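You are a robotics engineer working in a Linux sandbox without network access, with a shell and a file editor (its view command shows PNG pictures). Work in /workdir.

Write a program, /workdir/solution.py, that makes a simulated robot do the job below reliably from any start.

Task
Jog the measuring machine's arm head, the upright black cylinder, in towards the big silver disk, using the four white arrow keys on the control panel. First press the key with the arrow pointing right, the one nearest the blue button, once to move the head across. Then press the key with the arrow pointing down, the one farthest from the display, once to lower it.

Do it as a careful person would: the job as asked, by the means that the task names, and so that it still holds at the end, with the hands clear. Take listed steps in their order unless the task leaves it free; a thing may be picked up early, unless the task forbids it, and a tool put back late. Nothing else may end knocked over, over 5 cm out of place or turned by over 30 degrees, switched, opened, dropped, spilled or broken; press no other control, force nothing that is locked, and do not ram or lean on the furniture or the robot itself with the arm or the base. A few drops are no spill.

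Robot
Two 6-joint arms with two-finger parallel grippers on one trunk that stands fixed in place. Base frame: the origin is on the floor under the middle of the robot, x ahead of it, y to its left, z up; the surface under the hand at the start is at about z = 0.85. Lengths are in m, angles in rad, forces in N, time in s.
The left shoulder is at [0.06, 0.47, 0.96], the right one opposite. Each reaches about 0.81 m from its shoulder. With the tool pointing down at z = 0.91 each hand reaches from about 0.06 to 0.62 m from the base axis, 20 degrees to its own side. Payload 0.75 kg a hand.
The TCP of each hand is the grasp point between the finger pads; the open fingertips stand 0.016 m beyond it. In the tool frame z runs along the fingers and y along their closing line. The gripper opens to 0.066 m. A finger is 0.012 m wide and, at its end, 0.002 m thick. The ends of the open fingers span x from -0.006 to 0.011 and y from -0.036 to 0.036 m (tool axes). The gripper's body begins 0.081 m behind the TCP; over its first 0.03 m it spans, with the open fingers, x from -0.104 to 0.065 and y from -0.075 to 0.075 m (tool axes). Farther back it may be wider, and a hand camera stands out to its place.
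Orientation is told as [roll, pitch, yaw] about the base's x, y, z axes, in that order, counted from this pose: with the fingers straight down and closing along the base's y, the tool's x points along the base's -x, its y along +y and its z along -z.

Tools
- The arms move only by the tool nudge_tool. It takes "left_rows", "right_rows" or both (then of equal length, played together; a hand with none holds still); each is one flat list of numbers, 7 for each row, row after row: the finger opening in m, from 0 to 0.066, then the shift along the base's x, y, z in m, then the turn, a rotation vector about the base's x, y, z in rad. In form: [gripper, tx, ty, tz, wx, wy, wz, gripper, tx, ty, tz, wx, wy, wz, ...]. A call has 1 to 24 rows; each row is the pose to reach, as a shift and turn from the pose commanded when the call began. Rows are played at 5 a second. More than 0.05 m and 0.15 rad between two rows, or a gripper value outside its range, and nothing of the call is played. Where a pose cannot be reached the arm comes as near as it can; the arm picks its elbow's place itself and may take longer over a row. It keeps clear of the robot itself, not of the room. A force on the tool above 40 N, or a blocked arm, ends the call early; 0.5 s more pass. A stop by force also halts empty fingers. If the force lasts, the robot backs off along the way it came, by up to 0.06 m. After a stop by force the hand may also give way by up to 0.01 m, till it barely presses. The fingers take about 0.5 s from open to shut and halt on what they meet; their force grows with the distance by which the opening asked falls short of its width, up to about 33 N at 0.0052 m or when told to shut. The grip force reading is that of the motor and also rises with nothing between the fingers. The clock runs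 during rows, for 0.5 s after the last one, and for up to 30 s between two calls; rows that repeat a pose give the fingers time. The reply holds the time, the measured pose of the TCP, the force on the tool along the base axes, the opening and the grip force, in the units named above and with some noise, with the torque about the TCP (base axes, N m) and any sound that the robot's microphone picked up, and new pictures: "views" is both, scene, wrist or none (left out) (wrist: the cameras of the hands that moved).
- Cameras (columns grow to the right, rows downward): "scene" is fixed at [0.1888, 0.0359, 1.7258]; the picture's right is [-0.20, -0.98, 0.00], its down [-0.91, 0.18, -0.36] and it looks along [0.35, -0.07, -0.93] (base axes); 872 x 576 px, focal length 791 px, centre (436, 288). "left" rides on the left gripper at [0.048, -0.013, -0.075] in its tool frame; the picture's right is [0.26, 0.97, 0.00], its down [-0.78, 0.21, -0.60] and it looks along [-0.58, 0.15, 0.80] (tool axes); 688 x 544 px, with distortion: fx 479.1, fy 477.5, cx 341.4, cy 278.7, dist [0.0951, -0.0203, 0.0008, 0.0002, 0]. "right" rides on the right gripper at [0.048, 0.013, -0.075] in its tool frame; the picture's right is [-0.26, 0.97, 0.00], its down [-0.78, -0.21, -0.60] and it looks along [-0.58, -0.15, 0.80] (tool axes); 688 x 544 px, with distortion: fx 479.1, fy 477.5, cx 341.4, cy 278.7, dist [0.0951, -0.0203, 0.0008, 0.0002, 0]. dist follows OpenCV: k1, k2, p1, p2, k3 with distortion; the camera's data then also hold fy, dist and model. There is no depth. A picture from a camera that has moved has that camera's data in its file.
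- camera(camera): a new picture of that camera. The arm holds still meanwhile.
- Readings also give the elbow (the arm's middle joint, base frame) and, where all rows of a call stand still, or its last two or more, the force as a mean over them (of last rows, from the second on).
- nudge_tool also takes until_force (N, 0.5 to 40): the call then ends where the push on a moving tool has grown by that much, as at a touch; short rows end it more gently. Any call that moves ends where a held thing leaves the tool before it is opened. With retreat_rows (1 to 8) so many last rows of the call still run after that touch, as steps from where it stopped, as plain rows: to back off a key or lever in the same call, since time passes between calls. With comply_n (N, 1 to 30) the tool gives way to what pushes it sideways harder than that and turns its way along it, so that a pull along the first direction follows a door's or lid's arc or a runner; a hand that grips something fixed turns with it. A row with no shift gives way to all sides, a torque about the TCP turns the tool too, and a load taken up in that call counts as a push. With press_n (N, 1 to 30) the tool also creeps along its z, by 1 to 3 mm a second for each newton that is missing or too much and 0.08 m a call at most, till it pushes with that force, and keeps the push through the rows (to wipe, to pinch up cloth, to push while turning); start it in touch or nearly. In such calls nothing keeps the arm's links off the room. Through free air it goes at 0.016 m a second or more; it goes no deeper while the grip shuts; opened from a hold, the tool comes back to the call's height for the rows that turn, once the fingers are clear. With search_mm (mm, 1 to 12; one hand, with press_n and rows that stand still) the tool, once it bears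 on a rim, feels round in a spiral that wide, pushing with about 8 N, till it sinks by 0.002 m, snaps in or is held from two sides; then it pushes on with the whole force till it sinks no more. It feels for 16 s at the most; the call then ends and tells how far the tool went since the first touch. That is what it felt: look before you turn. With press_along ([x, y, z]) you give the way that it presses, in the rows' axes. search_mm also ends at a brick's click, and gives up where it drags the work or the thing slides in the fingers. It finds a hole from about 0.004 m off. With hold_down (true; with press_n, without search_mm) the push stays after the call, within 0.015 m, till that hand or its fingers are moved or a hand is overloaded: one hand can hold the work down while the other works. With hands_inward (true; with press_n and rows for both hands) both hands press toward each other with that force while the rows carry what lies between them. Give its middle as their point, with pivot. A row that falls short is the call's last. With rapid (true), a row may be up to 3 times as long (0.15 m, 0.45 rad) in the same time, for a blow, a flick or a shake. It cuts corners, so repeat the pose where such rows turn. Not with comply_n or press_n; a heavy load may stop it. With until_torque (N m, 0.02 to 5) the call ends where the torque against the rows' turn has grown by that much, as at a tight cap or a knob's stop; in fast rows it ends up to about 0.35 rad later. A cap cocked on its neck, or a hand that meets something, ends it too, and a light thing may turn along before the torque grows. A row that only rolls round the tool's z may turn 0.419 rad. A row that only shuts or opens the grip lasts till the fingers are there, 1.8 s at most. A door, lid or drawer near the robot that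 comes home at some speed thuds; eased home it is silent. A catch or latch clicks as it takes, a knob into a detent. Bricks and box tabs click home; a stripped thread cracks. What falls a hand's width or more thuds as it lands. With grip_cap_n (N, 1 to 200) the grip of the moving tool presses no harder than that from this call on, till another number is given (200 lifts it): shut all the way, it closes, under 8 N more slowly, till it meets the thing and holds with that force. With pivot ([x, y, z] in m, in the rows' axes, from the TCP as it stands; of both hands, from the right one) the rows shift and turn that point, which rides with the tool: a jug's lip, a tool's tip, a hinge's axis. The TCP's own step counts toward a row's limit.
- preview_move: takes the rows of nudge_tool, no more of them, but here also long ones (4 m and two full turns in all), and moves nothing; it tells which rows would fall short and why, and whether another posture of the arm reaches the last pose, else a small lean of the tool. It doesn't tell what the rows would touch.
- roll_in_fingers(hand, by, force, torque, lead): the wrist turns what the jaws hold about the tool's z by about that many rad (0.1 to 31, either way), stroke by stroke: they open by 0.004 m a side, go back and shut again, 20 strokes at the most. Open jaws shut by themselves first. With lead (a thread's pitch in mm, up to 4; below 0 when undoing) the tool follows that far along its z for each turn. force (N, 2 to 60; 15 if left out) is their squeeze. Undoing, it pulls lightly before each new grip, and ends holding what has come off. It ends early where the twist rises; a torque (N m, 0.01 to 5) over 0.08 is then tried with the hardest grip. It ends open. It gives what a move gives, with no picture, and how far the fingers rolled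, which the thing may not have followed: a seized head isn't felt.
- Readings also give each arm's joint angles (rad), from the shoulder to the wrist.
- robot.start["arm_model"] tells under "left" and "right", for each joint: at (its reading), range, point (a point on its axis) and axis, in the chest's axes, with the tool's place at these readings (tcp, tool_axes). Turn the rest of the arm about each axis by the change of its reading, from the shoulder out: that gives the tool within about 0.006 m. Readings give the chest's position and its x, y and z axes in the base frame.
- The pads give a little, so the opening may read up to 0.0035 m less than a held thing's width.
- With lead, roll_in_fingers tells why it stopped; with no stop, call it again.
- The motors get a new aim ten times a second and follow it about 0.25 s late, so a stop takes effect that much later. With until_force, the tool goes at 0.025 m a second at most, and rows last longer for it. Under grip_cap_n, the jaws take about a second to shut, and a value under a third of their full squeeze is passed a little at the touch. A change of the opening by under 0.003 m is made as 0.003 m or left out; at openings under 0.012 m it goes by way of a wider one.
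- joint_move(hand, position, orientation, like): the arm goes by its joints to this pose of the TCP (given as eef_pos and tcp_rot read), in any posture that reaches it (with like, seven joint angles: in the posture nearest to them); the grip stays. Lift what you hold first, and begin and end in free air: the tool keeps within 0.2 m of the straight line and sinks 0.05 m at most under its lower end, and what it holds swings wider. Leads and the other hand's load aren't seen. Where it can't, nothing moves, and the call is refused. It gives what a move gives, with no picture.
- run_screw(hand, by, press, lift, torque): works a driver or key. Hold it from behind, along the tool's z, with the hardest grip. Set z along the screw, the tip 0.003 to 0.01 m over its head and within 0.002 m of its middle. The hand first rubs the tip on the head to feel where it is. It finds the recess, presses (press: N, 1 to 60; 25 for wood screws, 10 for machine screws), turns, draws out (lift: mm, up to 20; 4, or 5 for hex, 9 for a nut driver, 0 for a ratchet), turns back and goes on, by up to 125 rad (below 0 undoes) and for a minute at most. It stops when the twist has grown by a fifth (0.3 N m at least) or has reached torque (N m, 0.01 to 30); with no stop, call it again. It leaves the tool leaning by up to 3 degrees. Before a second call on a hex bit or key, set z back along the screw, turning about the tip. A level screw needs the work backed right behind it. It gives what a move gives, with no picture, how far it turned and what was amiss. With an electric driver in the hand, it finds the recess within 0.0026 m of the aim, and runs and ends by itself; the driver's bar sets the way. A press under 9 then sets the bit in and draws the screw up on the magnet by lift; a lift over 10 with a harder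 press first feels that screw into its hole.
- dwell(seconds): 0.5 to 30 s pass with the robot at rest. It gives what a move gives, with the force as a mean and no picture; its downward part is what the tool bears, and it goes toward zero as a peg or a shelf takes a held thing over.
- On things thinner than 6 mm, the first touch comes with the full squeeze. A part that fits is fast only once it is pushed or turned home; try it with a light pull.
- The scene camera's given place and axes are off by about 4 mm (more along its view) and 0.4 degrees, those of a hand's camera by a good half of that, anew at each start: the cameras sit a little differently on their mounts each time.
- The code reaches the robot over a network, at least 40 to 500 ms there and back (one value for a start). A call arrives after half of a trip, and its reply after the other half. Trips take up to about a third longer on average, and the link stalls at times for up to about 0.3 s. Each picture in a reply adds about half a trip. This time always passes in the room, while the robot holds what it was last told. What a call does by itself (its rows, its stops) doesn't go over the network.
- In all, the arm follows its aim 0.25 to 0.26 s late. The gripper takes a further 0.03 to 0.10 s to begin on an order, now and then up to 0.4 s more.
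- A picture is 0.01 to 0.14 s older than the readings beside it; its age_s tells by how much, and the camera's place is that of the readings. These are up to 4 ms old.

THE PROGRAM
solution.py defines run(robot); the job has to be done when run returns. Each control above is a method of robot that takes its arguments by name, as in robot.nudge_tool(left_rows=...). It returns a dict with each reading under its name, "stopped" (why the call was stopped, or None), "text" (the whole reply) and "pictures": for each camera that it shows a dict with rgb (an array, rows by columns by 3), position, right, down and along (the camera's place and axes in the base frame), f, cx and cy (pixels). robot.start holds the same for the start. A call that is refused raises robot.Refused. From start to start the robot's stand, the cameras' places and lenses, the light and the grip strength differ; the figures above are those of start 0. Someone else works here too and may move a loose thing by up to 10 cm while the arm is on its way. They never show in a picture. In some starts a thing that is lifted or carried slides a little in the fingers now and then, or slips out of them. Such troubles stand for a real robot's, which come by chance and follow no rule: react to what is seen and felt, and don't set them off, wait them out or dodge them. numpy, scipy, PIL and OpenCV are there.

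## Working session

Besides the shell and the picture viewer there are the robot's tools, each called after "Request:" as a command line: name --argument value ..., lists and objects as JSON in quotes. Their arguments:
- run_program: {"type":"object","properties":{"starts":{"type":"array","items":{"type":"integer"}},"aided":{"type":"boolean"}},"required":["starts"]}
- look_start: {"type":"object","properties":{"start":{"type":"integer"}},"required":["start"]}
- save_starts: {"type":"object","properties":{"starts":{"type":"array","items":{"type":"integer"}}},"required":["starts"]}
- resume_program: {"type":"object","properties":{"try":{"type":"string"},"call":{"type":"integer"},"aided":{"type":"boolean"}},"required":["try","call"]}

Start 0 reads:
clock: 0.0
left_eef_pos: [0.3144, 0.164, 1.1137]
left_tcp_rot: [0.007, 0.003, -0.002]
left_force: [-0.2, -0.4, 0.2]
left_torque: [0.01, 0.01, 0.0]
left_opening: 0.066
left_finger_force: 0.1
left_joint angles: [0.878, 0.162, 0.0, 1.183, -0.002, 1.805, 0.876]
left_elbow: [0.129, 0.387, 1.246]
right_eef_pos: [0.276, -0.0895, 1.1128]
right_tcp_rot: [-0.011, 0.005, 0.002]
right_force: [0.1, 1.0, -0.4]
right_torque: [0.01, -0.02, 0.01]
right_opening: 0.066
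right_finger_force: 0.0
right_joint angles: [1.056, 0.328, 0.0, 0.944, 0.0, 1.881, 1.052]
right_elbow: [0.135, -0.337, 1.225]
chest position: [-0.0001, -0.0001, 0.9601]
chest axes: [[1.0, -0.0002, 0.0], [0.0002, 1.0, 0.0], [0.0, 0.0, 1.0]]
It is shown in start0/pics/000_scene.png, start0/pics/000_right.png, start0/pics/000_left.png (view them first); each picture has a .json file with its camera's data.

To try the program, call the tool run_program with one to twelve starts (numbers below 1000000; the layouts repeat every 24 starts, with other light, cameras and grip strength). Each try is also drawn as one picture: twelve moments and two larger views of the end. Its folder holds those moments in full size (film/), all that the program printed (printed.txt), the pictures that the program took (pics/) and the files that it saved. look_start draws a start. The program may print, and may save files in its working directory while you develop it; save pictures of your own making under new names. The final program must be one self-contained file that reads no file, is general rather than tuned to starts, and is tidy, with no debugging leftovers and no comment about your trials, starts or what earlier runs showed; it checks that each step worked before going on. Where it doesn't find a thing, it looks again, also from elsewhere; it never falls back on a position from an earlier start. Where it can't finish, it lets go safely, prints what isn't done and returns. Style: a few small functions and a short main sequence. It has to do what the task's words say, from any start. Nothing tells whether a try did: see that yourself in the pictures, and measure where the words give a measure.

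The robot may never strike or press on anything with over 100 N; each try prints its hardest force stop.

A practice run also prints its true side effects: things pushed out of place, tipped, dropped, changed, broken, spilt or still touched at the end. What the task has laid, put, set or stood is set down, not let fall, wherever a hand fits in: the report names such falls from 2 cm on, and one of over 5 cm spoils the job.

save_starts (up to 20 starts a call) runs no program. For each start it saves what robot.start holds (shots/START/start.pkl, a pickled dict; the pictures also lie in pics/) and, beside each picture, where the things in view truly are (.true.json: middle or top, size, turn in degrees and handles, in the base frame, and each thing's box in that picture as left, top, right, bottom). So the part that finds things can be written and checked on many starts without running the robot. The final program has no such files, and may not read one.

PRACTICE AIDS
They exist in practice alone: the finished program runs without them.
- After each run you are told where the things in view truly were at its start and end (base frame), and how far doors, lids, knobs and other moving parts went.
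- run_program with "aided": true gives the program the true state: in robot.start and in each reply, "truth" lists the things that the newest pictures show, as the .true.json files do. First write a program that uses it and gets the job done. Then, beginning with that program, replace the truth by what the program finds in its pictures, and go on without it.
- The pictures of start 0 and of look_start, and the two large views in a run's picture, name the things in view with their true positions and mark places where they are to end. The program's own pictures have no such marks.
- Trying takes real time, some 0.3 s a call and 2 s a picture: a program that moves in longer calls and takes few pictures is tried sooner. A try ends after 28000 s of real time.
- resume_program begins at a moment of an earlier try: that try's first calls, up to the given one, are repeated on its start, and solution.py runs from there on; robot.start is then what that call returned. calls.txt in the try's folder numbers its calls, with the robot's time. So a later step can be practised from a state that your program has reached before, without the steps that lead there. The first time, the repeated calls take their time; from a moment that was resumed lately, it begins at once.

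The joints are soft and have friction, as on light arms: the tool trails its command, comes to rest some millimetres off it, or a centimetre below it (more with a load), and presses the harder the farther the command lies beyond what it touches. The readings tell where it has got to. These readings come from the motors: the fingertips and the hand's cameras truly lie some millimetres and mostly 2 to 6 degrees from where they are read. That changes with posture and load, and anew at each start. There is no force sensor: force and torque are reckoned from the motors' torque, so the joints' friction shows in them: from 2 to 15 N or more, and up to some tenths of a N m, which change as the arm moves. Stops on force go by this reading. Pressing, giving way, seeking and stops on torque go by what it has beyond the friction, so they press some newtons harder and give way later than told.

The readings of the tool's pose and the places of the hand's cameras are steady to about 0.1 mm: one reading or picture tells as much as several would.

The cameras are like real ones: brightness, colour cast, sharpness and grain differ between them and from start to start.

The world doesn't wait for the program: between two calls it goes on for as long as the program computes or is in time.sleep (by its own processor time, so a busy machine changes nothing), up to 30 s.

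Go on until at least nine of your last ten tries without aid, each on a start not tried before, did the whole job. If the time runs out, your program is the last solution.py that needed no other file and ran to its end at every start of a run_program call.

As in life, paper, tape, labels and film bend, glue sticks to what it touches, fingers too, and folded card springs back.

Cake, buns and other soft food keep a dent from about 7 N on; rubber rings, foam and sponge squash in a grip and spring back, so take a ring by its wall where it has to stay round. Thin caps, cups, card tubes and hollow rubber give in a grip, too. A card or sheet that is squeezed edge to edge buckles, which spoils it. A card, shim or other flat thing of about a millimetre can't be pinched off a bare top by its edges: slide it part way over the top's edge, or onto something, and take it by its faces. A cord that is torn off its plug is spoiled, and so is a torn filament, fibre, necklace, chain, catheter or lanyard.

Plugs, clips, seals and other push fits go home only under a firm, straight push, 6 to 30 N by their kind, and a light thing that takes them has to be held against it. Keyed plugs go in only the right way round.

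View /workdir/start0/pics/000_scene.png

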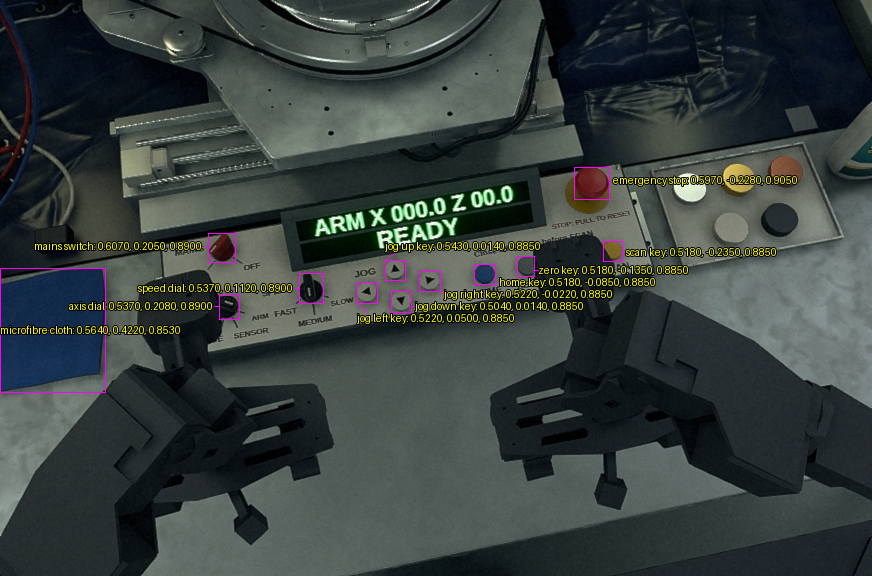

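View /workdir/start0/pics/000_right.png

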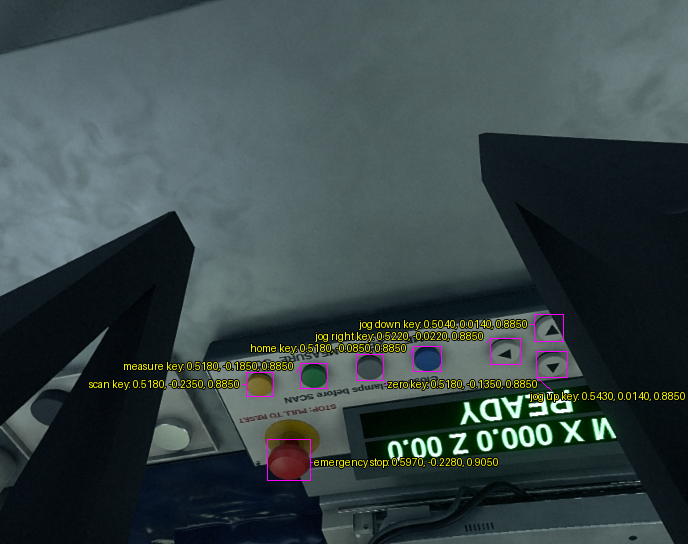

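View /workdir/start0/pics/000_left.png

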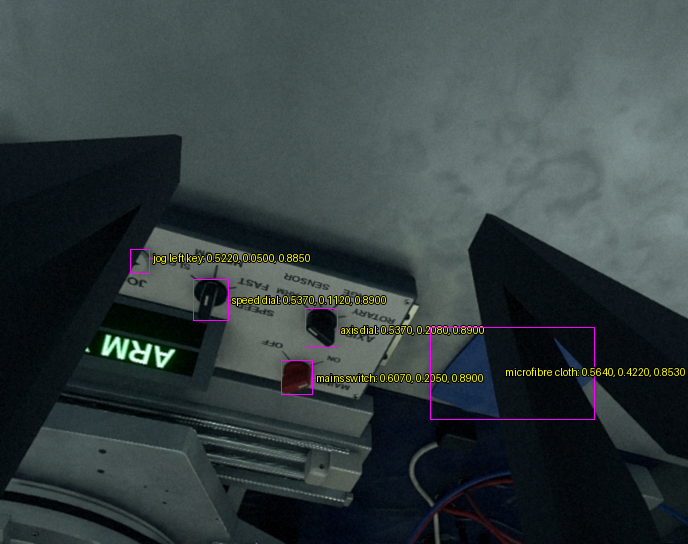

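```bash
cd /workdir; ls -laR . | head -50; for f in start0/pics/*.json; do echo $f; cat $f; echo; done; nproc; python3 -c "import cv2, scipy, numpy; print(cv2.__version__, scipy.__version__, numpy.__version__)"
```

```text
.:
total 16
drwxr-xr-x  4 agent agent 4096 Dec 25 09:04 .
drwxr-xr-x 22 root  root  4096 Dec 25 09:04 ..
drwxr-xr-x  2 agent agent 4096 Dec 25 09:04 pics
drwxr-xr-x  3 agent agent 4096 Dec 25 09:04 start0

./pics:
total 8
drwxr-xr-x 2 agent agent 4096 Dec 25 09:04 .
drwxr-xr-x 4 agent agent 4096 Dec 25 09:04 ..

./start0:
total 12
drwxr-xr-x 3 agent agent 4096 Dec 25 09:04 .
drwxr-xr-x 4 agent agent 4096 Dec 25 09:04 ..
drwxr-xr-x 2 agent agent 4096 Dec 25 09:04 pics

./start0/pics:
total 1700
drwxr-xr-x 2 agent agent   4096 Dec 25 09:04 .
drwxr-xr-x 3 agent agent   4096 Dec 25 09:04 ..
-rw-r--r-- 1 agent agent    274 Jan  1  1970 000_left.json
-rw-r--r-- 1 agent agent 521073 Jan  1  1970 000_left.png
-rw-r--r-- 1 agent agent    275 Jan  1  1970 000_right.json
-rw-r--r-- 1 agent agent 457809 Jan  1  1970 000_right.png
-rw-r--r-- 1 agent agent    198 Jan  1  1970 000_scene.json
-rw-r--r-- 1 agent agent 733445 Jan  1  1970 000_scene.png
start0/pics/000_left.json
{"position": [0.2679, 0.1498, 1.1888], "right": [-0.2549, 0.967, 0.0087], "down": [0.7778, 0.1996, 0.596], "along": [0.5745, 0.1586, -0.8029], "f": 479.1, "cx": 341.4, "cy": 278.7, "fy": 477.5, "dist": [0.0951, -0.0203, 0.0008, 0.0002, 0], "model": "radial", "age_s": 0.109}
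start0/pics/000_right.json
{"position": [0.2285, -0.076, 1.1885], "right": [0.255, 0.9669, -0.0111], "down": [0.7782, -0.1984, 0.5959], "along": [0.574, -0.1606, -0.803], "f": 479.1, "cx": 341.4, "cy": 278.7, "fy": 477.5, "dist": [0.0951, -0.0203, 0.0008, 0.0002, 0], "model": "radial", "age_s": 0.092}
start0/pics/000_scene.json
{"position": [0.1888, 0.0359, 1.7258], "right": [-0.1982, -0.9802, 0.0], "down": [-0.9137, 0.1848, -0.362], "along": [0.3548, -0.0717, -0.9322], "f": 791.3, "cx": 436.0, "cy": 288.0, "age_s": 0.095}
2
4.12.0 1.16.1 2.3.5
```

Request:
save_starts --starts '[0,1,2,3,4,5,6,7,8,9,10,11,12,13,14,15,16,17,18,19]'

```text
shots/0: start.pkl, pics/000_scene.true.json, pics/000_right.true.json, pics/000_left.true.json
shots/1: start.pkl, pics/000_scene.true.json, pics/000_right.true.json, pics/000_left.true.json
shots/2: start.pkl, pics/000_scene.true.json, pics/000_right.true.json, pics/000_left.true.json
shots/3: start.pkl, pics/000_scene.true.json, pics/000_right.true.json, pics/000_left.true.json
shots/4: start.pkl, pics/000_scene.true.json, pics/000_right.true.json, pics/000_left.true.json
shots/5: start.pkl, pics/000_scene.true.json, pics/000_right.true.json, pics/000_left.true.json
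shots/6: start.pkl, pics/000_scene.true.json, pics/000_right.true.json, pics/000_left.true.json
shots/7: start.pkl, pics/000_scene.true.json, pics/000_right.true.json, pics/000_left.true.json
shots/8: start.pkl, pics/000_scene.true.json, pics/000_right.true.json, pics/000_left.true.json
shots/9: start.pkl, pics/000_scene.true.json, pics/000_right.true.json, pics/000_left.true.json
shots/10: start.pkl, pics/000_scene.true.json, pics/000_right.true.json, pics/000_left.true.json
shots/11: start.pkl, pics/000_scene.true.json, pics/000_right.true.json, pics/000_left.true.json
shots/12: start.pkl, pics/000_scene.true.json, pics/000_right.true.json, pics/000_left.true.json
shots/13: start.pkl, pics/000_scene.true.json, pics/000_right.true.json, pics/000_left.true.json
shots/14: start.pkl, pics/000_scene.true.json, pics/000_right.true.json, pics/000_left.true.json
shots/15: start.pkl, pics/000_scene.true.json, pics/000_right.true.json, pics/000_left.true.json
shots/16: start.pkl, pics/000_scene.true.json, pics/000_right.true.json, pics/000_left.true.json
shots/17: start.pkl, pics/000_scene.true.json, pics/000_right.true.json, pics/000_left.true.json
shots/18: start.pkl, pics/000_scene.true.json, pics/000_right.true.json, pics/000_left.true.json
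shots/19: start.pkl, pics/000_scene.true.json, pics/000_right.true.json, pics/000_left.true.json
```

```bash
cd /workdir; ls shots/0 shots/0/pics; cat shots/0/pics/000_scene.true.json; python3 -c "
import pickle,numpy as np
s=pickle.load(open('shots/0/start.pkl','rb'))
for k,v in s.items():
    if k=='pictures':
        for c,p in v.items(): print(c,{a:(b.shape if a=='rgb' else b) for a,b in p.items()})
    else: print(k,':',v)
"
```

```text
shots/0:
pics
start.pkl

shots/0/pics:
000_left.json
000_left.png
000_left.true.json
000_right.json
000_right.png
000_right.true.json
000_scene.json
000_scene.png
000_scene.true.json
{"time_s": 0.0, "things": [{"name": "jog right key", "centre": [0.522, -0.022, 0.885], "handles": [[0.522, -0.022, 0.888]], "moves": "slides", "axis": [0.0, 0.0, -1.0], "now": -0.0, "shut_open": [0.0, 0.002], "box": [419, 271, 440, 291]}, {"name": "jog down key", "centre": [0.504, 0.014, 0.885], "handles": [[0.504, 0.014, 0.888]], "moves": "slides", "axis": [0.0, 0.0, -1.0], "now": -0.0, "shut_open": [0.0, 0.002], "box": [391, 291, 411, 312]}, {"name": "speed dial", "centre": [0.537, 0.112, 0.89], "handles": [[0.537, 0.112, 0.895]], "moves": "turns", "axis": [0.0, 0.0, -1.0], "pivot": [0.537, 0.112, 0.88], "now": 60.0, "shut_open": [0.0, 120.0], "box": [299, 273, 323, 303]}, {"name": "axis dial", "centre": [0.537, 0.208, 0.89], "handles": [[0.537, 0.208, 0.895]], "moves": "turns", "axis": [0.0, 0.0, -1.0], "pivot": [0.537, 0.208, 0.88], "now": 0.0, "shut_open": [0.0, 120.0], "box": [219, 295, 239, 319]}, {"name": "jog left key", "centre": [0.522, 0.05, 0.885], "handles": [[0.522, 0.05, 0.888]], "moves": "slides", "axis": [0.0, 0.0, -1.0], "now": -0.0, "shut_open": [0.0, 0.002], "box": [357, 282, 377, 303]}, {"name": "home key", "centre": [0.518, -0.085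, 0.885], "handles": [[0.518, -0.085, 0.888]], "moves": "slides", "axis": [0.0, 0.0, -1.0], "now": -0.0, "shut_open": [0.0, 0.002], "box": [474, 264, 495, 284]}, {"name": "zero key", "centre": [0.518, -0.135, 0.885], "handles": [[0.518, -0.135, 0.888]], "moves": "slides", "axis": [0.0, 0.0, -1.0], "now": -0.0, "shut_open": [0.0, 0.002], "box": [517, 256, 534, 276]}, {"name": "measure key", "centre": [0.518, -0.185, 0.885], "handles": [[0.518, -0.185, 0.888]], "moves": "slides", "axis": [0.0, 0.0, -1.0], "now": -0.0, "shut_open": [0.0, 0.002]}, {"name": "jog up key", "centre": [0.543, 0.014, 0.885], "handles": [[0.543, 0.014, 0.888]], "moves": "slides", "axis": [0.0, 0.0, -1.0], "now": -0.0, "shut_open": [0.0, 0.002], "box": [385, 260, 405, 280]}, {"name": "scan key", "centre": [0.518, -0.235, 0.885], "handles": [[0.518, -0.235, 0.888]], "moves": "slides", "axis": [0.0, 0.0, -1.0], "now": -0.0, "shut_open": [0.0, 0.002], "box": [603, 241, 622, 261]}, {"name": "mains switch", "centre": [0.607, 0.205, 0.89], "handles": [[0.607, 0.205, 0.895]], "moves": "turns", "axis": [0.0, 0.0, -1.0], "pivot": [0.607, 0.205, 0.88], "now": 90.0, "shut_open": [0.0, 90.0], "box": [208, 233, 235, 262]}, {"name": "emergency stop", "centre": [0.597, -0.228, 0.905], "handles": [[0.597, -0.228, 0.907]], "moves": "slides", "axis": [0.0, 0.0, -1.0], "now": -0.0, "shut_open": [0.0, 0.006], "box": [574, 167, 609, 199]}, {"name": "microfibre cloth", "centre": [0.564, 0.422, 0.853], "corners": [[0.628, 0.484, 0.853], [0.499, 0.492, 0.853], [0.496, 0.362, 0.855], [0.625, 0.354, 0.853]], "top_z": 0.855, "own_corners": [[0.499, 0.492, 0.853], [0.496, 0.362, 0.855], [0.625, 0.354, 0.853], [0.628, 0.484, 0.853]], "lies_open": 1.0, "box": [0, 268, 105, 392]}]}stopped : None
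text : clock: 0.0
left_eef_pos: [0.3144, 0.164, 1.1137]
left_tcp_rot: [0.007, 0.003, -0.002]
left_force: [-0.2, -0.4, 0.2]
left_torque: [0.01, 0.01, 0.0]
left_opening: 0.066
left_finger_force: 0.1
left_joint angles: [0.878, 0.162, 0.0, 1.183, -0.002, 1.805, 0.876]
left_elbow: [0.129, 0.387, 1.246]
right_eef_pos: [0.276, -0.0895, 1.1128]
right_tcp_rot: [-0.011, 0.005, 0.002]
right_force: [0.1, 1.0, -0.4]
right_torque: [0.01, -0.02, 0.01]
right_opening: 0.066
right_finger_force: 0.0
right_joint angles: [1.056, 0.328, 0.0, 0.944, 0.0, 1.881, 1.052]
right_elbow: [0.135, -0.337, 1.225]
chest position: [-0.0001, -0.0001, 0.9601]
chest axes: [[1.0, -0.0002, 0.0], [0.0002, 1.0, 0.0], [0.0, 0.0, 1.0]]
clock : 0.0
left_eef_pos : [0.3144, 0.164, 1.1137]
left_tcp_rot : [0.007, 0.003, -0.002]
left_force : [-0.2, -0.4, 0.2]
left_torque : [0.01, 0.01, 0.0]
left_opening : 0.066
left_finger_force : 0.1
left_joint angles : [0.878, 0.162, 0.0, 1.183, -0.002, 1.805, 0.876]
left_elbow : [0.129, 0.387, 1.246]
right_eef_pos : [0.276, -0.0895, 1.1128]
right_tcp_rot : [-0.011, 0.005, 0.002]
right_force : [0.1, 1.0, -0.4]
right_torque : [0.01, -0.02, 0.01]
right_opening : 0.066
right_finger_force : 0.0
right_joint angles : [1.056, 0.328, 0.0, 0.944, 0.0, 1.881, 1.052]
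right_elbow : [0.135, -0.337, 1.225]
chest position : [-0.0001, -0.0001, 0.9601]
chest axes : [[1.0, -0.0002, 0.0], [0.0002, 1.0, 0.0], [0.0, 0.0, 1.0]]
scene {'position': array([0.1888, 0.0359, 1.7258]), 'right': array([-0.1982, -0.9802,  0.    ]), 'down': array([-0.9137,  0.1848, -0.362 ]), 'along': array([ 0.3548, -0.0717, -0.9322]), 'f': 791.3, 'cx': 436.0, 'cy': 288.0, 'age_s': 0.095, 'rgb': (576, 872, 3)}
right {'position': array([ 0.2285, -0.076 ,  1.1885]), 'right': array([ 0.255 ,  0.9669, -0.0111]), 'down': array([ 0.7782, -0.1984,  0.5959]), 'along': array([ 0.574 , -0.1606, -0.803 ]), 'f': 479.1, 'cx': 341.4, 'cy': 278.7, 'fy': 477.5, 'dist': array([ 0.0951, -0.0203,  0.0008,  0.0002,  0.    ]), 'model': 'radial', 'age_s': 0.092, 'rgb': (544, 688, 3)}
left {'position': array([0.2679, 0.1498, 1.1888]), 'right': array([-0.2549,  0.967 ,  0.0087]), 'down': array([0.7778, 0.1996, 0.596 ]), 'along': array([ 0.5745,  0.1586, -0.8029]), 'f': 479.1, 'cx': 341.4, 'cy': 278.7, 'fy': 477.5, 'dist': array([ 0.0951, -0.0203,  0.0008,  0.0002,  0.    ]), 'model': 'radial', 'age_s': 0.109, 'rgb': (544, 688, 3)}
arm_model : {'left': {'at': [0.87808, 0.16249, 0.0, 1.18316, -0.00105, 1.80484, 0.87598], 'range': [[-3.05433, 3.05433], [-1.81514, 1.22173], [0.0, 0.0], [0.03491, 3.10669], [-3.05433, 3.05433], [-1.8326, 2.19911], [-3.05433, 3.05433]], 'point': [[0.06, 0.47, -0.048], [0.06, 0.47, 0.0], [0.06, 0.47, 0.0], [0.1285, 0.3874, 0.2864], [0.253, 0.2374, 0.331], [0.3153, 0.1624, 0.3533], [0.3148, 0.1631, 0.2486]], 'axis': [[0.0, 0.0, -1.0], [0.7696, 0.6386, 0.0], [0.0, 0.0, 0.0], [0.7696, 0.6386, 0.0], [-0.6225, 0.7502, -0.2231], [0.7694, 0.6387, 0.0009], [0.005, -0.0075, 1.0]], 'slides': [False, False, False, False, False, False, False], 'tcp': [0.3144, 0.1639, 0.1536], 'tool_axes':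 [[-1.0, 0.0011, 0.0042], [0.0012, 1.0, 0.0075], [-0.0042, 0.0075, -1.0]]}, 'right': {'at': [1.05523, 0.32882, 0.0, 0.94405, -0.00035, 1.88129, 1.05278], 'range': [[-3.05433, 3.05433], [-1.81514, 1.22173], [0.0, 0.0], [0.03491, 3.10669], [-3.05433, 3.05433], [-1.8326, 2.19911], [-3.05433, 3.05433]], 'point': [[0.06, -0.47, -0.0481], [0.06, -0.47, 0.0], [0.06, -0.47, 0.0], [0.1356, -0.3367, 0.2647], [0.2298, -0.1704, 0.3234], [0.277, -0.0872, 0.3528], [0.2764, -0.0884, 0.248]], 'axis': [[0.0, 0.0, 1.0], [-0.87, 0.4931, 0.0], [0.0, 0.0, 0.0], [-0.87, 0.4931, 0.0], [0.4714, 0.8316, 0.2936], [-0.8699, 0.4932, -0.0004], [-0.0058, -0.0111, -0.9999]], 'slides': [False, False, False, False, False, False, False], 'tcp': [0.2759, -0.0894, 0.153], 'tool_axes': [[-1.0, -0.0014, 0.0051], [-0.0015, 0.9999, -0.0111], [-0.005, -0.0111, -0.9999]]}}
```

Request:
save_starts --starts '[20,21,22,23,24,25,26,27,28,29,30,31,32,33,34,35,36,37,38,39]'

```text
shots/20: start.pkl, pics/000_scene.true.json, pics/000_right.true.json, pics/000_left.true.json
shots/21: start.pkl, pics/000_scene.true.json, pics/000_right.true.json, pics/000_left.true.json
shots/22: start.pkl, pics/000_scene.true.json, pics/000_right.true.json, pics/000_left.true.json
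shots/23: start.pkl, pics/000_scene.true.json, pics/000_right.true.json, pics/000_left.true.json
shots/24: start.pkl, pics/000_scene.true.json, pics/000_right.true.json, pics/000_left.true.json
shots/25: start.pkl, pics/000_scene.true.json, pics/000_right.true.json, pics/000_left.true.json
shots/26: start.pkl, pics/000_scene.true.json, pics/000_right.true.json, pics/000_left.true.json
shots/27: start.pkl, pics/000_scene.true.json, pics/000_right.true.json, pics/000_left.true.json
shots/28: start.pkl, pics/000_scene.true.json, pics/000_right.true.json, pics/000_left.true.json
shots/29: start.pkl, pics/000_scene.true.json, pics/000_right.true.json, pics/000_left.true.json
shots/30: start.pkl, pics/000_scene.true.json, pics/000_right.true.json, pics/000_left.true.json
shots/31: start.pkl, pics/000_scene.true.json, pics/000_right.true.json, pics/000_left.true.json
shots/32: start.pkl, pics/000_scene.true.json, pics/000_right.true.json, pics/000_left.true.json
shots/33: start.pkl, pics/000_scene.true.json, pics/000_right.true.json, pics/000_left.true.json
shots/34: start.pkl, pics/000_scene.true.json, pics/000_right.true.json, pics/000_left.true.json
shots/35: start.pkl, pics/000_scene.true.json, pics/000_right.true.json, pics/000_left.true.json
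shots/36: start.pkl, pics/000_scene.true.json, pics/000_right.true.json, pics/000_left.true.json
shots/37: start.pkl, pics/000_scene.true.json, pics/000_right.true.json, pics/000_left.true.json
shots/38: start.pkl, pics/000_scene.true.json, pics/000_right.true.json, pics/000_left.true.json
shots/39: start.pkl, pics/000_scene.true.json, pics/000_right.true.json, pics/000_left.true.json
```

```bash
cd /workdir; mkdir -p dev; cat > dev/common.py <<'E'
import pickle, json, numpy as np, cv2
def load(i):
    s=pickle.load(open(f'/workdir/shots/{i}/start.pkl','rb'))
    t={}
    for c in ('scene','left','right'):
        for th in json.load(open(f'/workdir/shots/{i}/pics/000_{c}.true.json'))['things']:
            t.setdefault(th['name'],th)
    return s,t
E
python3 -c "
import sys; sys.path.insert(0,'dev')
from common import *
ims=[]
for i in range(40):
    s,t=load(i)
    p=s['pictures']['scene']
    g=lambda n: t[n]['handles'][0] if n in t else None
    print(i,g('jog right key'),g('jog down key'),g('home key'),t['speed dial']['now'],t['axis dial']['now'],s['left_eef_pos'],s['right_eef_pos'],p['position'],p['f'],p['rgb'].shape, s['chest position'])
    ims.append(cv2.resize(p['rgb'][...,::-1],(581,384),interpolation=cv2.INTER_AREA))
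for k in range(2):
    cv2.imwrite(f'dev/m{k}.png',np.vstack([np.hstack(ims[k*12+r*3:k*12+r*3+3]) for r in range(4)]))
"
```

```text
0 [0.522, -0.022, 0.888] [0.504, 0.014, 0.888] [0.518, -0.085, 0.888] 60.0 0.0 [0.3144, 0.164, 1.1137] [0.276, -0.0895, 1.1128] [0.1888 0.0359 1.7258] 791.3 (576, 872, 3) [-0.0001, -0.0001, 0.9601]
1 [0.572, 0.028, 0.888] [0.554, 0.064, 0.888] [0.568, -0.035, 0.888] 60.0 0.0 [0.2633, 0.1225, 1.1136] [0.2778, -0.0834, 1.1127] [ 0.5423 -0.2027  1.716 ] 791.3 (576, 872, 3) [-0.0, -0.0, 0.9601]
2 [0.522, 0.028, 0.888] [0.504, 0.064, 0.888] [0.518, -0.035, 0.888] 60.0 0.0 [0.3056, 0.1797, 1.1135] [0.2797, -0.0767, 1.1131] [0.636  0.0797 1.7038] 791.3 (576, 872, 3) [-0.0001, 0.0001, 0.9599]
3 [0.522, -0.022, 0.888] [0.504, 0.014, 0.888] [0.518, -0.085, 0.888] 60.0 0.0 [0.2653, 0.1177, 1.1132] [0.2645, -0.1186, 1.1478] [0.5795 0.0604 1.7207] 791.3 (576, 872, 3) [-0.0, 0.0002, 0.96]
4 [0.572, 0.028, 0.888] [0.554, 0.064, 0.888] [0.568, -0.035, 0.888] 60.0 0.0 [0.2998, 0.1889, 1.114] [0.272, -0.1015, 1.1128] [0.6665 0.0545 1.7168] 791.3 (576, 872, 3) [0.0, 0.0, 0.96]
5 [0.522, 0.028, 0.888] [0.504, 0.064, 0.888] [0.518, -0.035, 0.888] 60.0 0.0 [0.3099, 0.1732, 1.1135] [0.2721, -0.1014, 1.113] [ 0.5477 -0.0049  1.7295] 791.3 (576, 872, 3) [-0.0002, -0.0001, 0.96]
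6 [0.522, -0.022, 0.888] [0.504, 0.014, 0.888] [0.518, -0.085, 0.888] 60.0 0.0 [0.267, 0.1135, 1.1137] [0.2633, -0.1222, 1.1138] [ 0.4572 -0.136   1.7344] 791.3 (576, 872, 3) [-0.0003, -0.0001, 0.96]
7 [0.572, 0.028, 0.888] [0.554, 0.064, 0.888] [0.568, -0.035, 0.888] 60.0 0.0 [0.3135, 0.1658, 1.1134] [0.2755, -0.0907, 1.1125] [0.5299 0.046  1.7515] 791.3 (576, 872, 3) [-0.0001, 0.0002, 0.9601]
8 [0.522, 0.028, 0.888] [0.504, 0.064, 0.888] [0.518, -0.035, 0.888] 60.0 0.0 [0.3123, 0.1689, 1.1465] [0.2762, -0.0891, 1.1127] [0.5307 0.0926 1.7326] 791.3 (576, 872, 3) [0.0001, -0.0001, 0.9602]
9 [0.522, -0.022, 0.888] [0.504, 0.014, 0.888] [0.518, -0.085, 0.888] 60.0 0.0 [0.2707, 0.1054, 1.1394] [0.2695, -0.1077, 1.1133] [ 0.5787 -0.1636  1.7029] 791.3 (576, 872, 3) [-0.0001, 0.0001, 0.96]
10 [0.572, 0.028, 0.888] [0.554, 0.064, 0.888] [0.568, -0.035, 0.888] 60.0 0.0 [0.3054, 0.1797, 1.1139] [0.2827, -0.0659, 1.113] [ 0.4849 -0.1544  1.7219] 791.3 (576, 872, 3) [-0.0, -0.0001, 0.9599]
11 [0.522, 0.028, 0.888] [0.504, 0.064, 0.888] [0.518, -0.035, 0.888] 60.0 0.0 [0.2608, 0.1284, 1.1132] [0.2791, -0.0798, 1.1123] [ 0.4825 -0.0286  1.7414] 791.3 (576, 872, 3) [0.0, 0.0002, 0.96]
12 [0.522, -0.022, 0.888] [0.504, 0.014, 0.888] [0.518, -0.085, 0.888] 60.0 0.0 [0.2729, 0.0996, 1.1128] [0.2626, -0.1244, 1.1135] [ 0.5203 -0.1337  1.7259] 791.3 (576, 872, 3) [-0.0002, -0.0002, 0.9599]
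13 [0.572, 0.028, 0.888] [0.554, 0.064, 0.888] [0.568, -0.035, 0.888] 60.0 0.0 [0.3147, 0.1633, 1.1135] [0.2706, -0.1051, 1.1129] [ 0.5681 -0.01    1.7437] 791.3 (576, 872, 3) [0.0, 0.0, 0.9602]
14 [0.522, 0.028, 0.888] [0.504, 0.064, 0.888] [0.518, -0.035, 0.888] 60.0 0.0 [0.3056, 0.18, 1.1137] [0.2693, -0.1081, 1.113] [ 0.5369 -0.0199  1.7308] 791.3 (576, 872, 3) [0.0001, 0.0001, 0.9599]
15 [0.522, -0.022, 0.888] [0.504, 0.014, 0.888] [0.518, -0.085, 0.888] 60.0 0.0 [0.2668, 0.114, 1.1448] [0.2701, -0.1054, 1.1138] [0.5943 0.0985 1.7127] 791.3 (576, 872, 3) [0.0, -0.0002, 0.9599]
16 [0.572, 0.028, 0.888] [0.554, 0.064, 0.888] [0.568, -0.035, 0.888] 60.0 0.0 [0.266, 0.1158, 1.1135] [0.2785, -0.081, 1.1129] [ 0.547  -0.2     1.7159] 791.3 (576, 872, 3) [-0.0001, -0.0001, 0.9601]
17 [0.522, 0.028, 0.888] [0.504, 0.064, 0.888] [0.518, -0.035, 0.888] 60.0 0.0 [0.3103, 0.1722, 1.114] [0.2785, -0.0819, 1.1129] [0.4805 0.1171 1.7398] 791.3 (576, 872, 3) [-0.0, -0.0, 0.96]
18 [0.522, -0.022, 0.888] [0.504, 0.014, 0.888] [0.518, -0.085, 0.888] 60.0 0.0 [0.2705, 0.1056, 1.1124] [0.2636, -0.1202, 1.1136] [ 0.4697 -0.1652  1.7267] 791.3 (576, 872, 3) [0.0, -0.0001, 0.96]
19 [0.572, 0.028, 0.888] [0.554, 0.064, 0.888] [0.568, -0.035, 0.888] 60.0 0.0 [0.2635, 0.1219, 1.1432] [0.2704, -0.1048, 1.1132] [0.5163 0.1075 1.7501] 791.3 (576, 872, 3) [0.0001, -0.0002, 0.9599]
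20 [0.522, 0.028, 0.888] [0.504, 0.064, 0.888] [0.518, -0.035, 0.888] 60.0 0.0 [0.3056, 0.1793, 1.1372] [0.2832, -0.0641, 1.1124] [ 0.5378 -0.1231  1.7104] 791.3 (576, 872, 3) [-0.0002, 0.0001, 0.96]
21 [0.572, 0.028, 0.888] [0.554, 0.064, 0.888] [0.568, -0.035, 0.888] 60.0 0.0 [0.3003, 0.1884, 1.1348] [0.28, -0.075, 1.1123] [0.5177 0.2483 1.7224] 791.3 (576, 872, 3) [0.0, 0.0001, 0.96]
22 [0.522, 0.028, 0.888] [0.504, 0.064, 0.888] [0.518, -0.035, 0.888] 60.0 0.0 [0.3068, 0.1782, 1.1442] [0.2766, -0.088, 1.1126] [ 0.4726 -0.0506  1.7386] 791.3 (576, 872, 3) [0.0001, -0.0, 0.9598]
23 [0.522, 0.028, 0.888] [0.504, 0.064, 0.888] [0.518, -0.035, 0.888] 60.0 0.0 [0.2605, 0.1277, 1.1135] [0.2777, -0.0843, 1.1123] [0.2088 0.0105 1.7253] 791.3 (576, 872, 3) [0.0, 0.0, 0.9601]
24 [0.522, -0.022, 0.888] [0.504, 0.014, 0.888] [0.518, -0.085, 0.888] 60.0 0.0 [0.3156, 0.1614, 1.1135] [0.2712, -0.1035, 1.1426] [0.3014 0.0188 1.7483] 791.3 (576, 872, 3) [-0.0, 0.0001, 0.9602]
25 [0.572, 0.028, 0.888] [0.554, 0.064, 0.888] [0.568, -0.035, 0.888] 60.0 0.0 [0.2683, 0.1111, 1.113] [0.2689, -0.1081, 1.1127] [0.5185 0.0095 1.7562] 791.3 (576, 872, 3) [-0.0001, 0.0001, 0.9601]
26 [0.522, 0.028, 0.888] [0.504, 0.064, 0.888] [0.518, -0.035, 0.888] 60.0 0.0 [0.3016, 0.1865, 1.1137] [0.2755, -0.092, 1.1134] [0.6401 0.0518 1.7023] 791.3 (576, 872, 3) [0.0001, 0.0, 0.9599]
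27 [0.522, -0.022, 0.888] [0.504, 0.014, 0.888] [0.518, -0.085, 0.888] 60.0 0.0 [0.2682, 0.11, 1.1132] [0.3107, -0.1705, 1.1137] [ 0.5584 -0.0739  1.7269] 791.3 (576, 872, 3) [-0.0001, 0.0001, 0.9601]
28 [0.572, 0.028, 0.888] [0.554, 0.064, 0.888] [0.568, -0.035, 0.888] 60.0 0.0 [0.3034, 0.1829, 1.1138] [0.2701, -0.1061, 1.1129] [0.5826 0.0255 1.7369] 791.3 (576, 872, 3) [0.0001, 0.0, 0.9599]
29 [0.522, 0.028, 0.888] [0.504, 0.064, 0.888] [0.518, -0.035, 0.888] 60.0 0.0 [0.2644, 0.1213, 1.1132] [0.2711, -0.1039, 1.1129] [ 0.6389 -0.0845  1.6956] 791.3 (576, 872, 3) [-0.0, 0.0, 0.9599]
30 [0.522, -0.022, 0.888] [0.504, 0.014, 0.888] [0.518, -0.085, 0.888] 60.0 0.0 [0.2708, 0.1051, 1.1136] [0.2665, -0.1156, 1.1138] [ 0.4938 -0.2423  1.6995] 791.3 (576, 872, 3) [0.0001, 0.0, 0.96]
31 [0.572, 0.028, 0.888] [0.554, 0.064, 0.888] [0.568, -0.035, 0.888] 60.0 0.0 [0.3057, 0.1796, 1.1135] [0.3471, -0.6958, 1.0987] [0.3917 0.0447 1.9262] 791.3 (576, 872, 3) [0.0002, -0.0002, 0.96]
32 [0.522, 0.028, 0.888] [0.504, 0.064, 0.888] [0.518, -0.035, 0.888] 60.0 0.0 [0.3005, 0.1882, 1.1137] [0.2821, -0.0699, 1.1128] [0.3132 0.0603 1.7474] 791.3 (576, 872, 3) [-0.0001, -0.0, 0.9599]
33 [0.522, -0.022, 0.888] [0.504, 0.014, 0.888] [0.518, -0.085, 0.888] 60.0 0.0 [0.2588, 0.1316, 1.1135] [0.2699, -0.1073, 1.1132] [ 0.5301 -0.1345  1.7211] 791.3 (576, 872, 3) [-0.0001, -0.0002, 0.96]
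34 [0.572, 0.028, 0.888] [0.554, 0.064, 0.888] [0.568, -0.035, 0.888] 60.0 0.0 [0.2603, 0.1285, 1.1138] [0.2656, -0.1163, 1.1135] [ 0.5928 -0.0031  1.7415] 791.3 (576, 872, 3) [0.0001, 0.0, 0.9602]
35 [0.522, 0.028, 0.888] [0.504, 0.064, 0.888] [0.518, -0.035, 0.888] 60.0 0.0 [0.2674, 0.1143, 1.1128] [0.2708, -0.1043, 1.1124] [0.55   0.0102 1.7317] 791.3 (576, 872, 3) [0.0, 0.0, 0.9602]
36 [0.522, -0.022, 0.888] [0.504, 0.014, 0.888] [0.518, -0.085, 0.888] 60.0 0.0 [0.2711, 0.1039, 1.1126] [0.3123, -0.1685, 1.1136] [0.4015 0.0986 1.7374] 791.3 (576, 872, 3) [-0.0, 0.0, 0.96]
37 [0.572, 0.028, 0.888] [0.554, 0.064, 0.888] [0.568, -0.035, 0.888] 60.0 0.0 [0.2601, 0.129, 1.1136] [0.2766, -0.0879, 1.1127] [0.5637 0.2274 1.7142] 791.3 (576, 872, 3) [-0.0001, 0.0001, 0.9599]
38 [0.522, 0.028, 0.888] [0.504, 0.064, 0.888] [0.518, -0.035, 0.888] 60.0 0.0 [0.3057, 0.1805, 1.1526] [0.268, -0.1112, 1.1131] [0.5502 0.0426 1.7303] 791.3 (576, 872, 3) [-0.0, -0.0001, 0.9602]
39 [0.522, -0.022, 0.888] [0.504, 0.014, 0.888] [0.518, -0.085, 0.888] 60.0 0.0 [0.2776, 0.0852, 1.1133] [0.2578, -0.133, 1.138] [ 0.529  -0.0499  1.7346] 791.3 (576, 872, 3) [-0.0001, -0.0, 0.9599]
```

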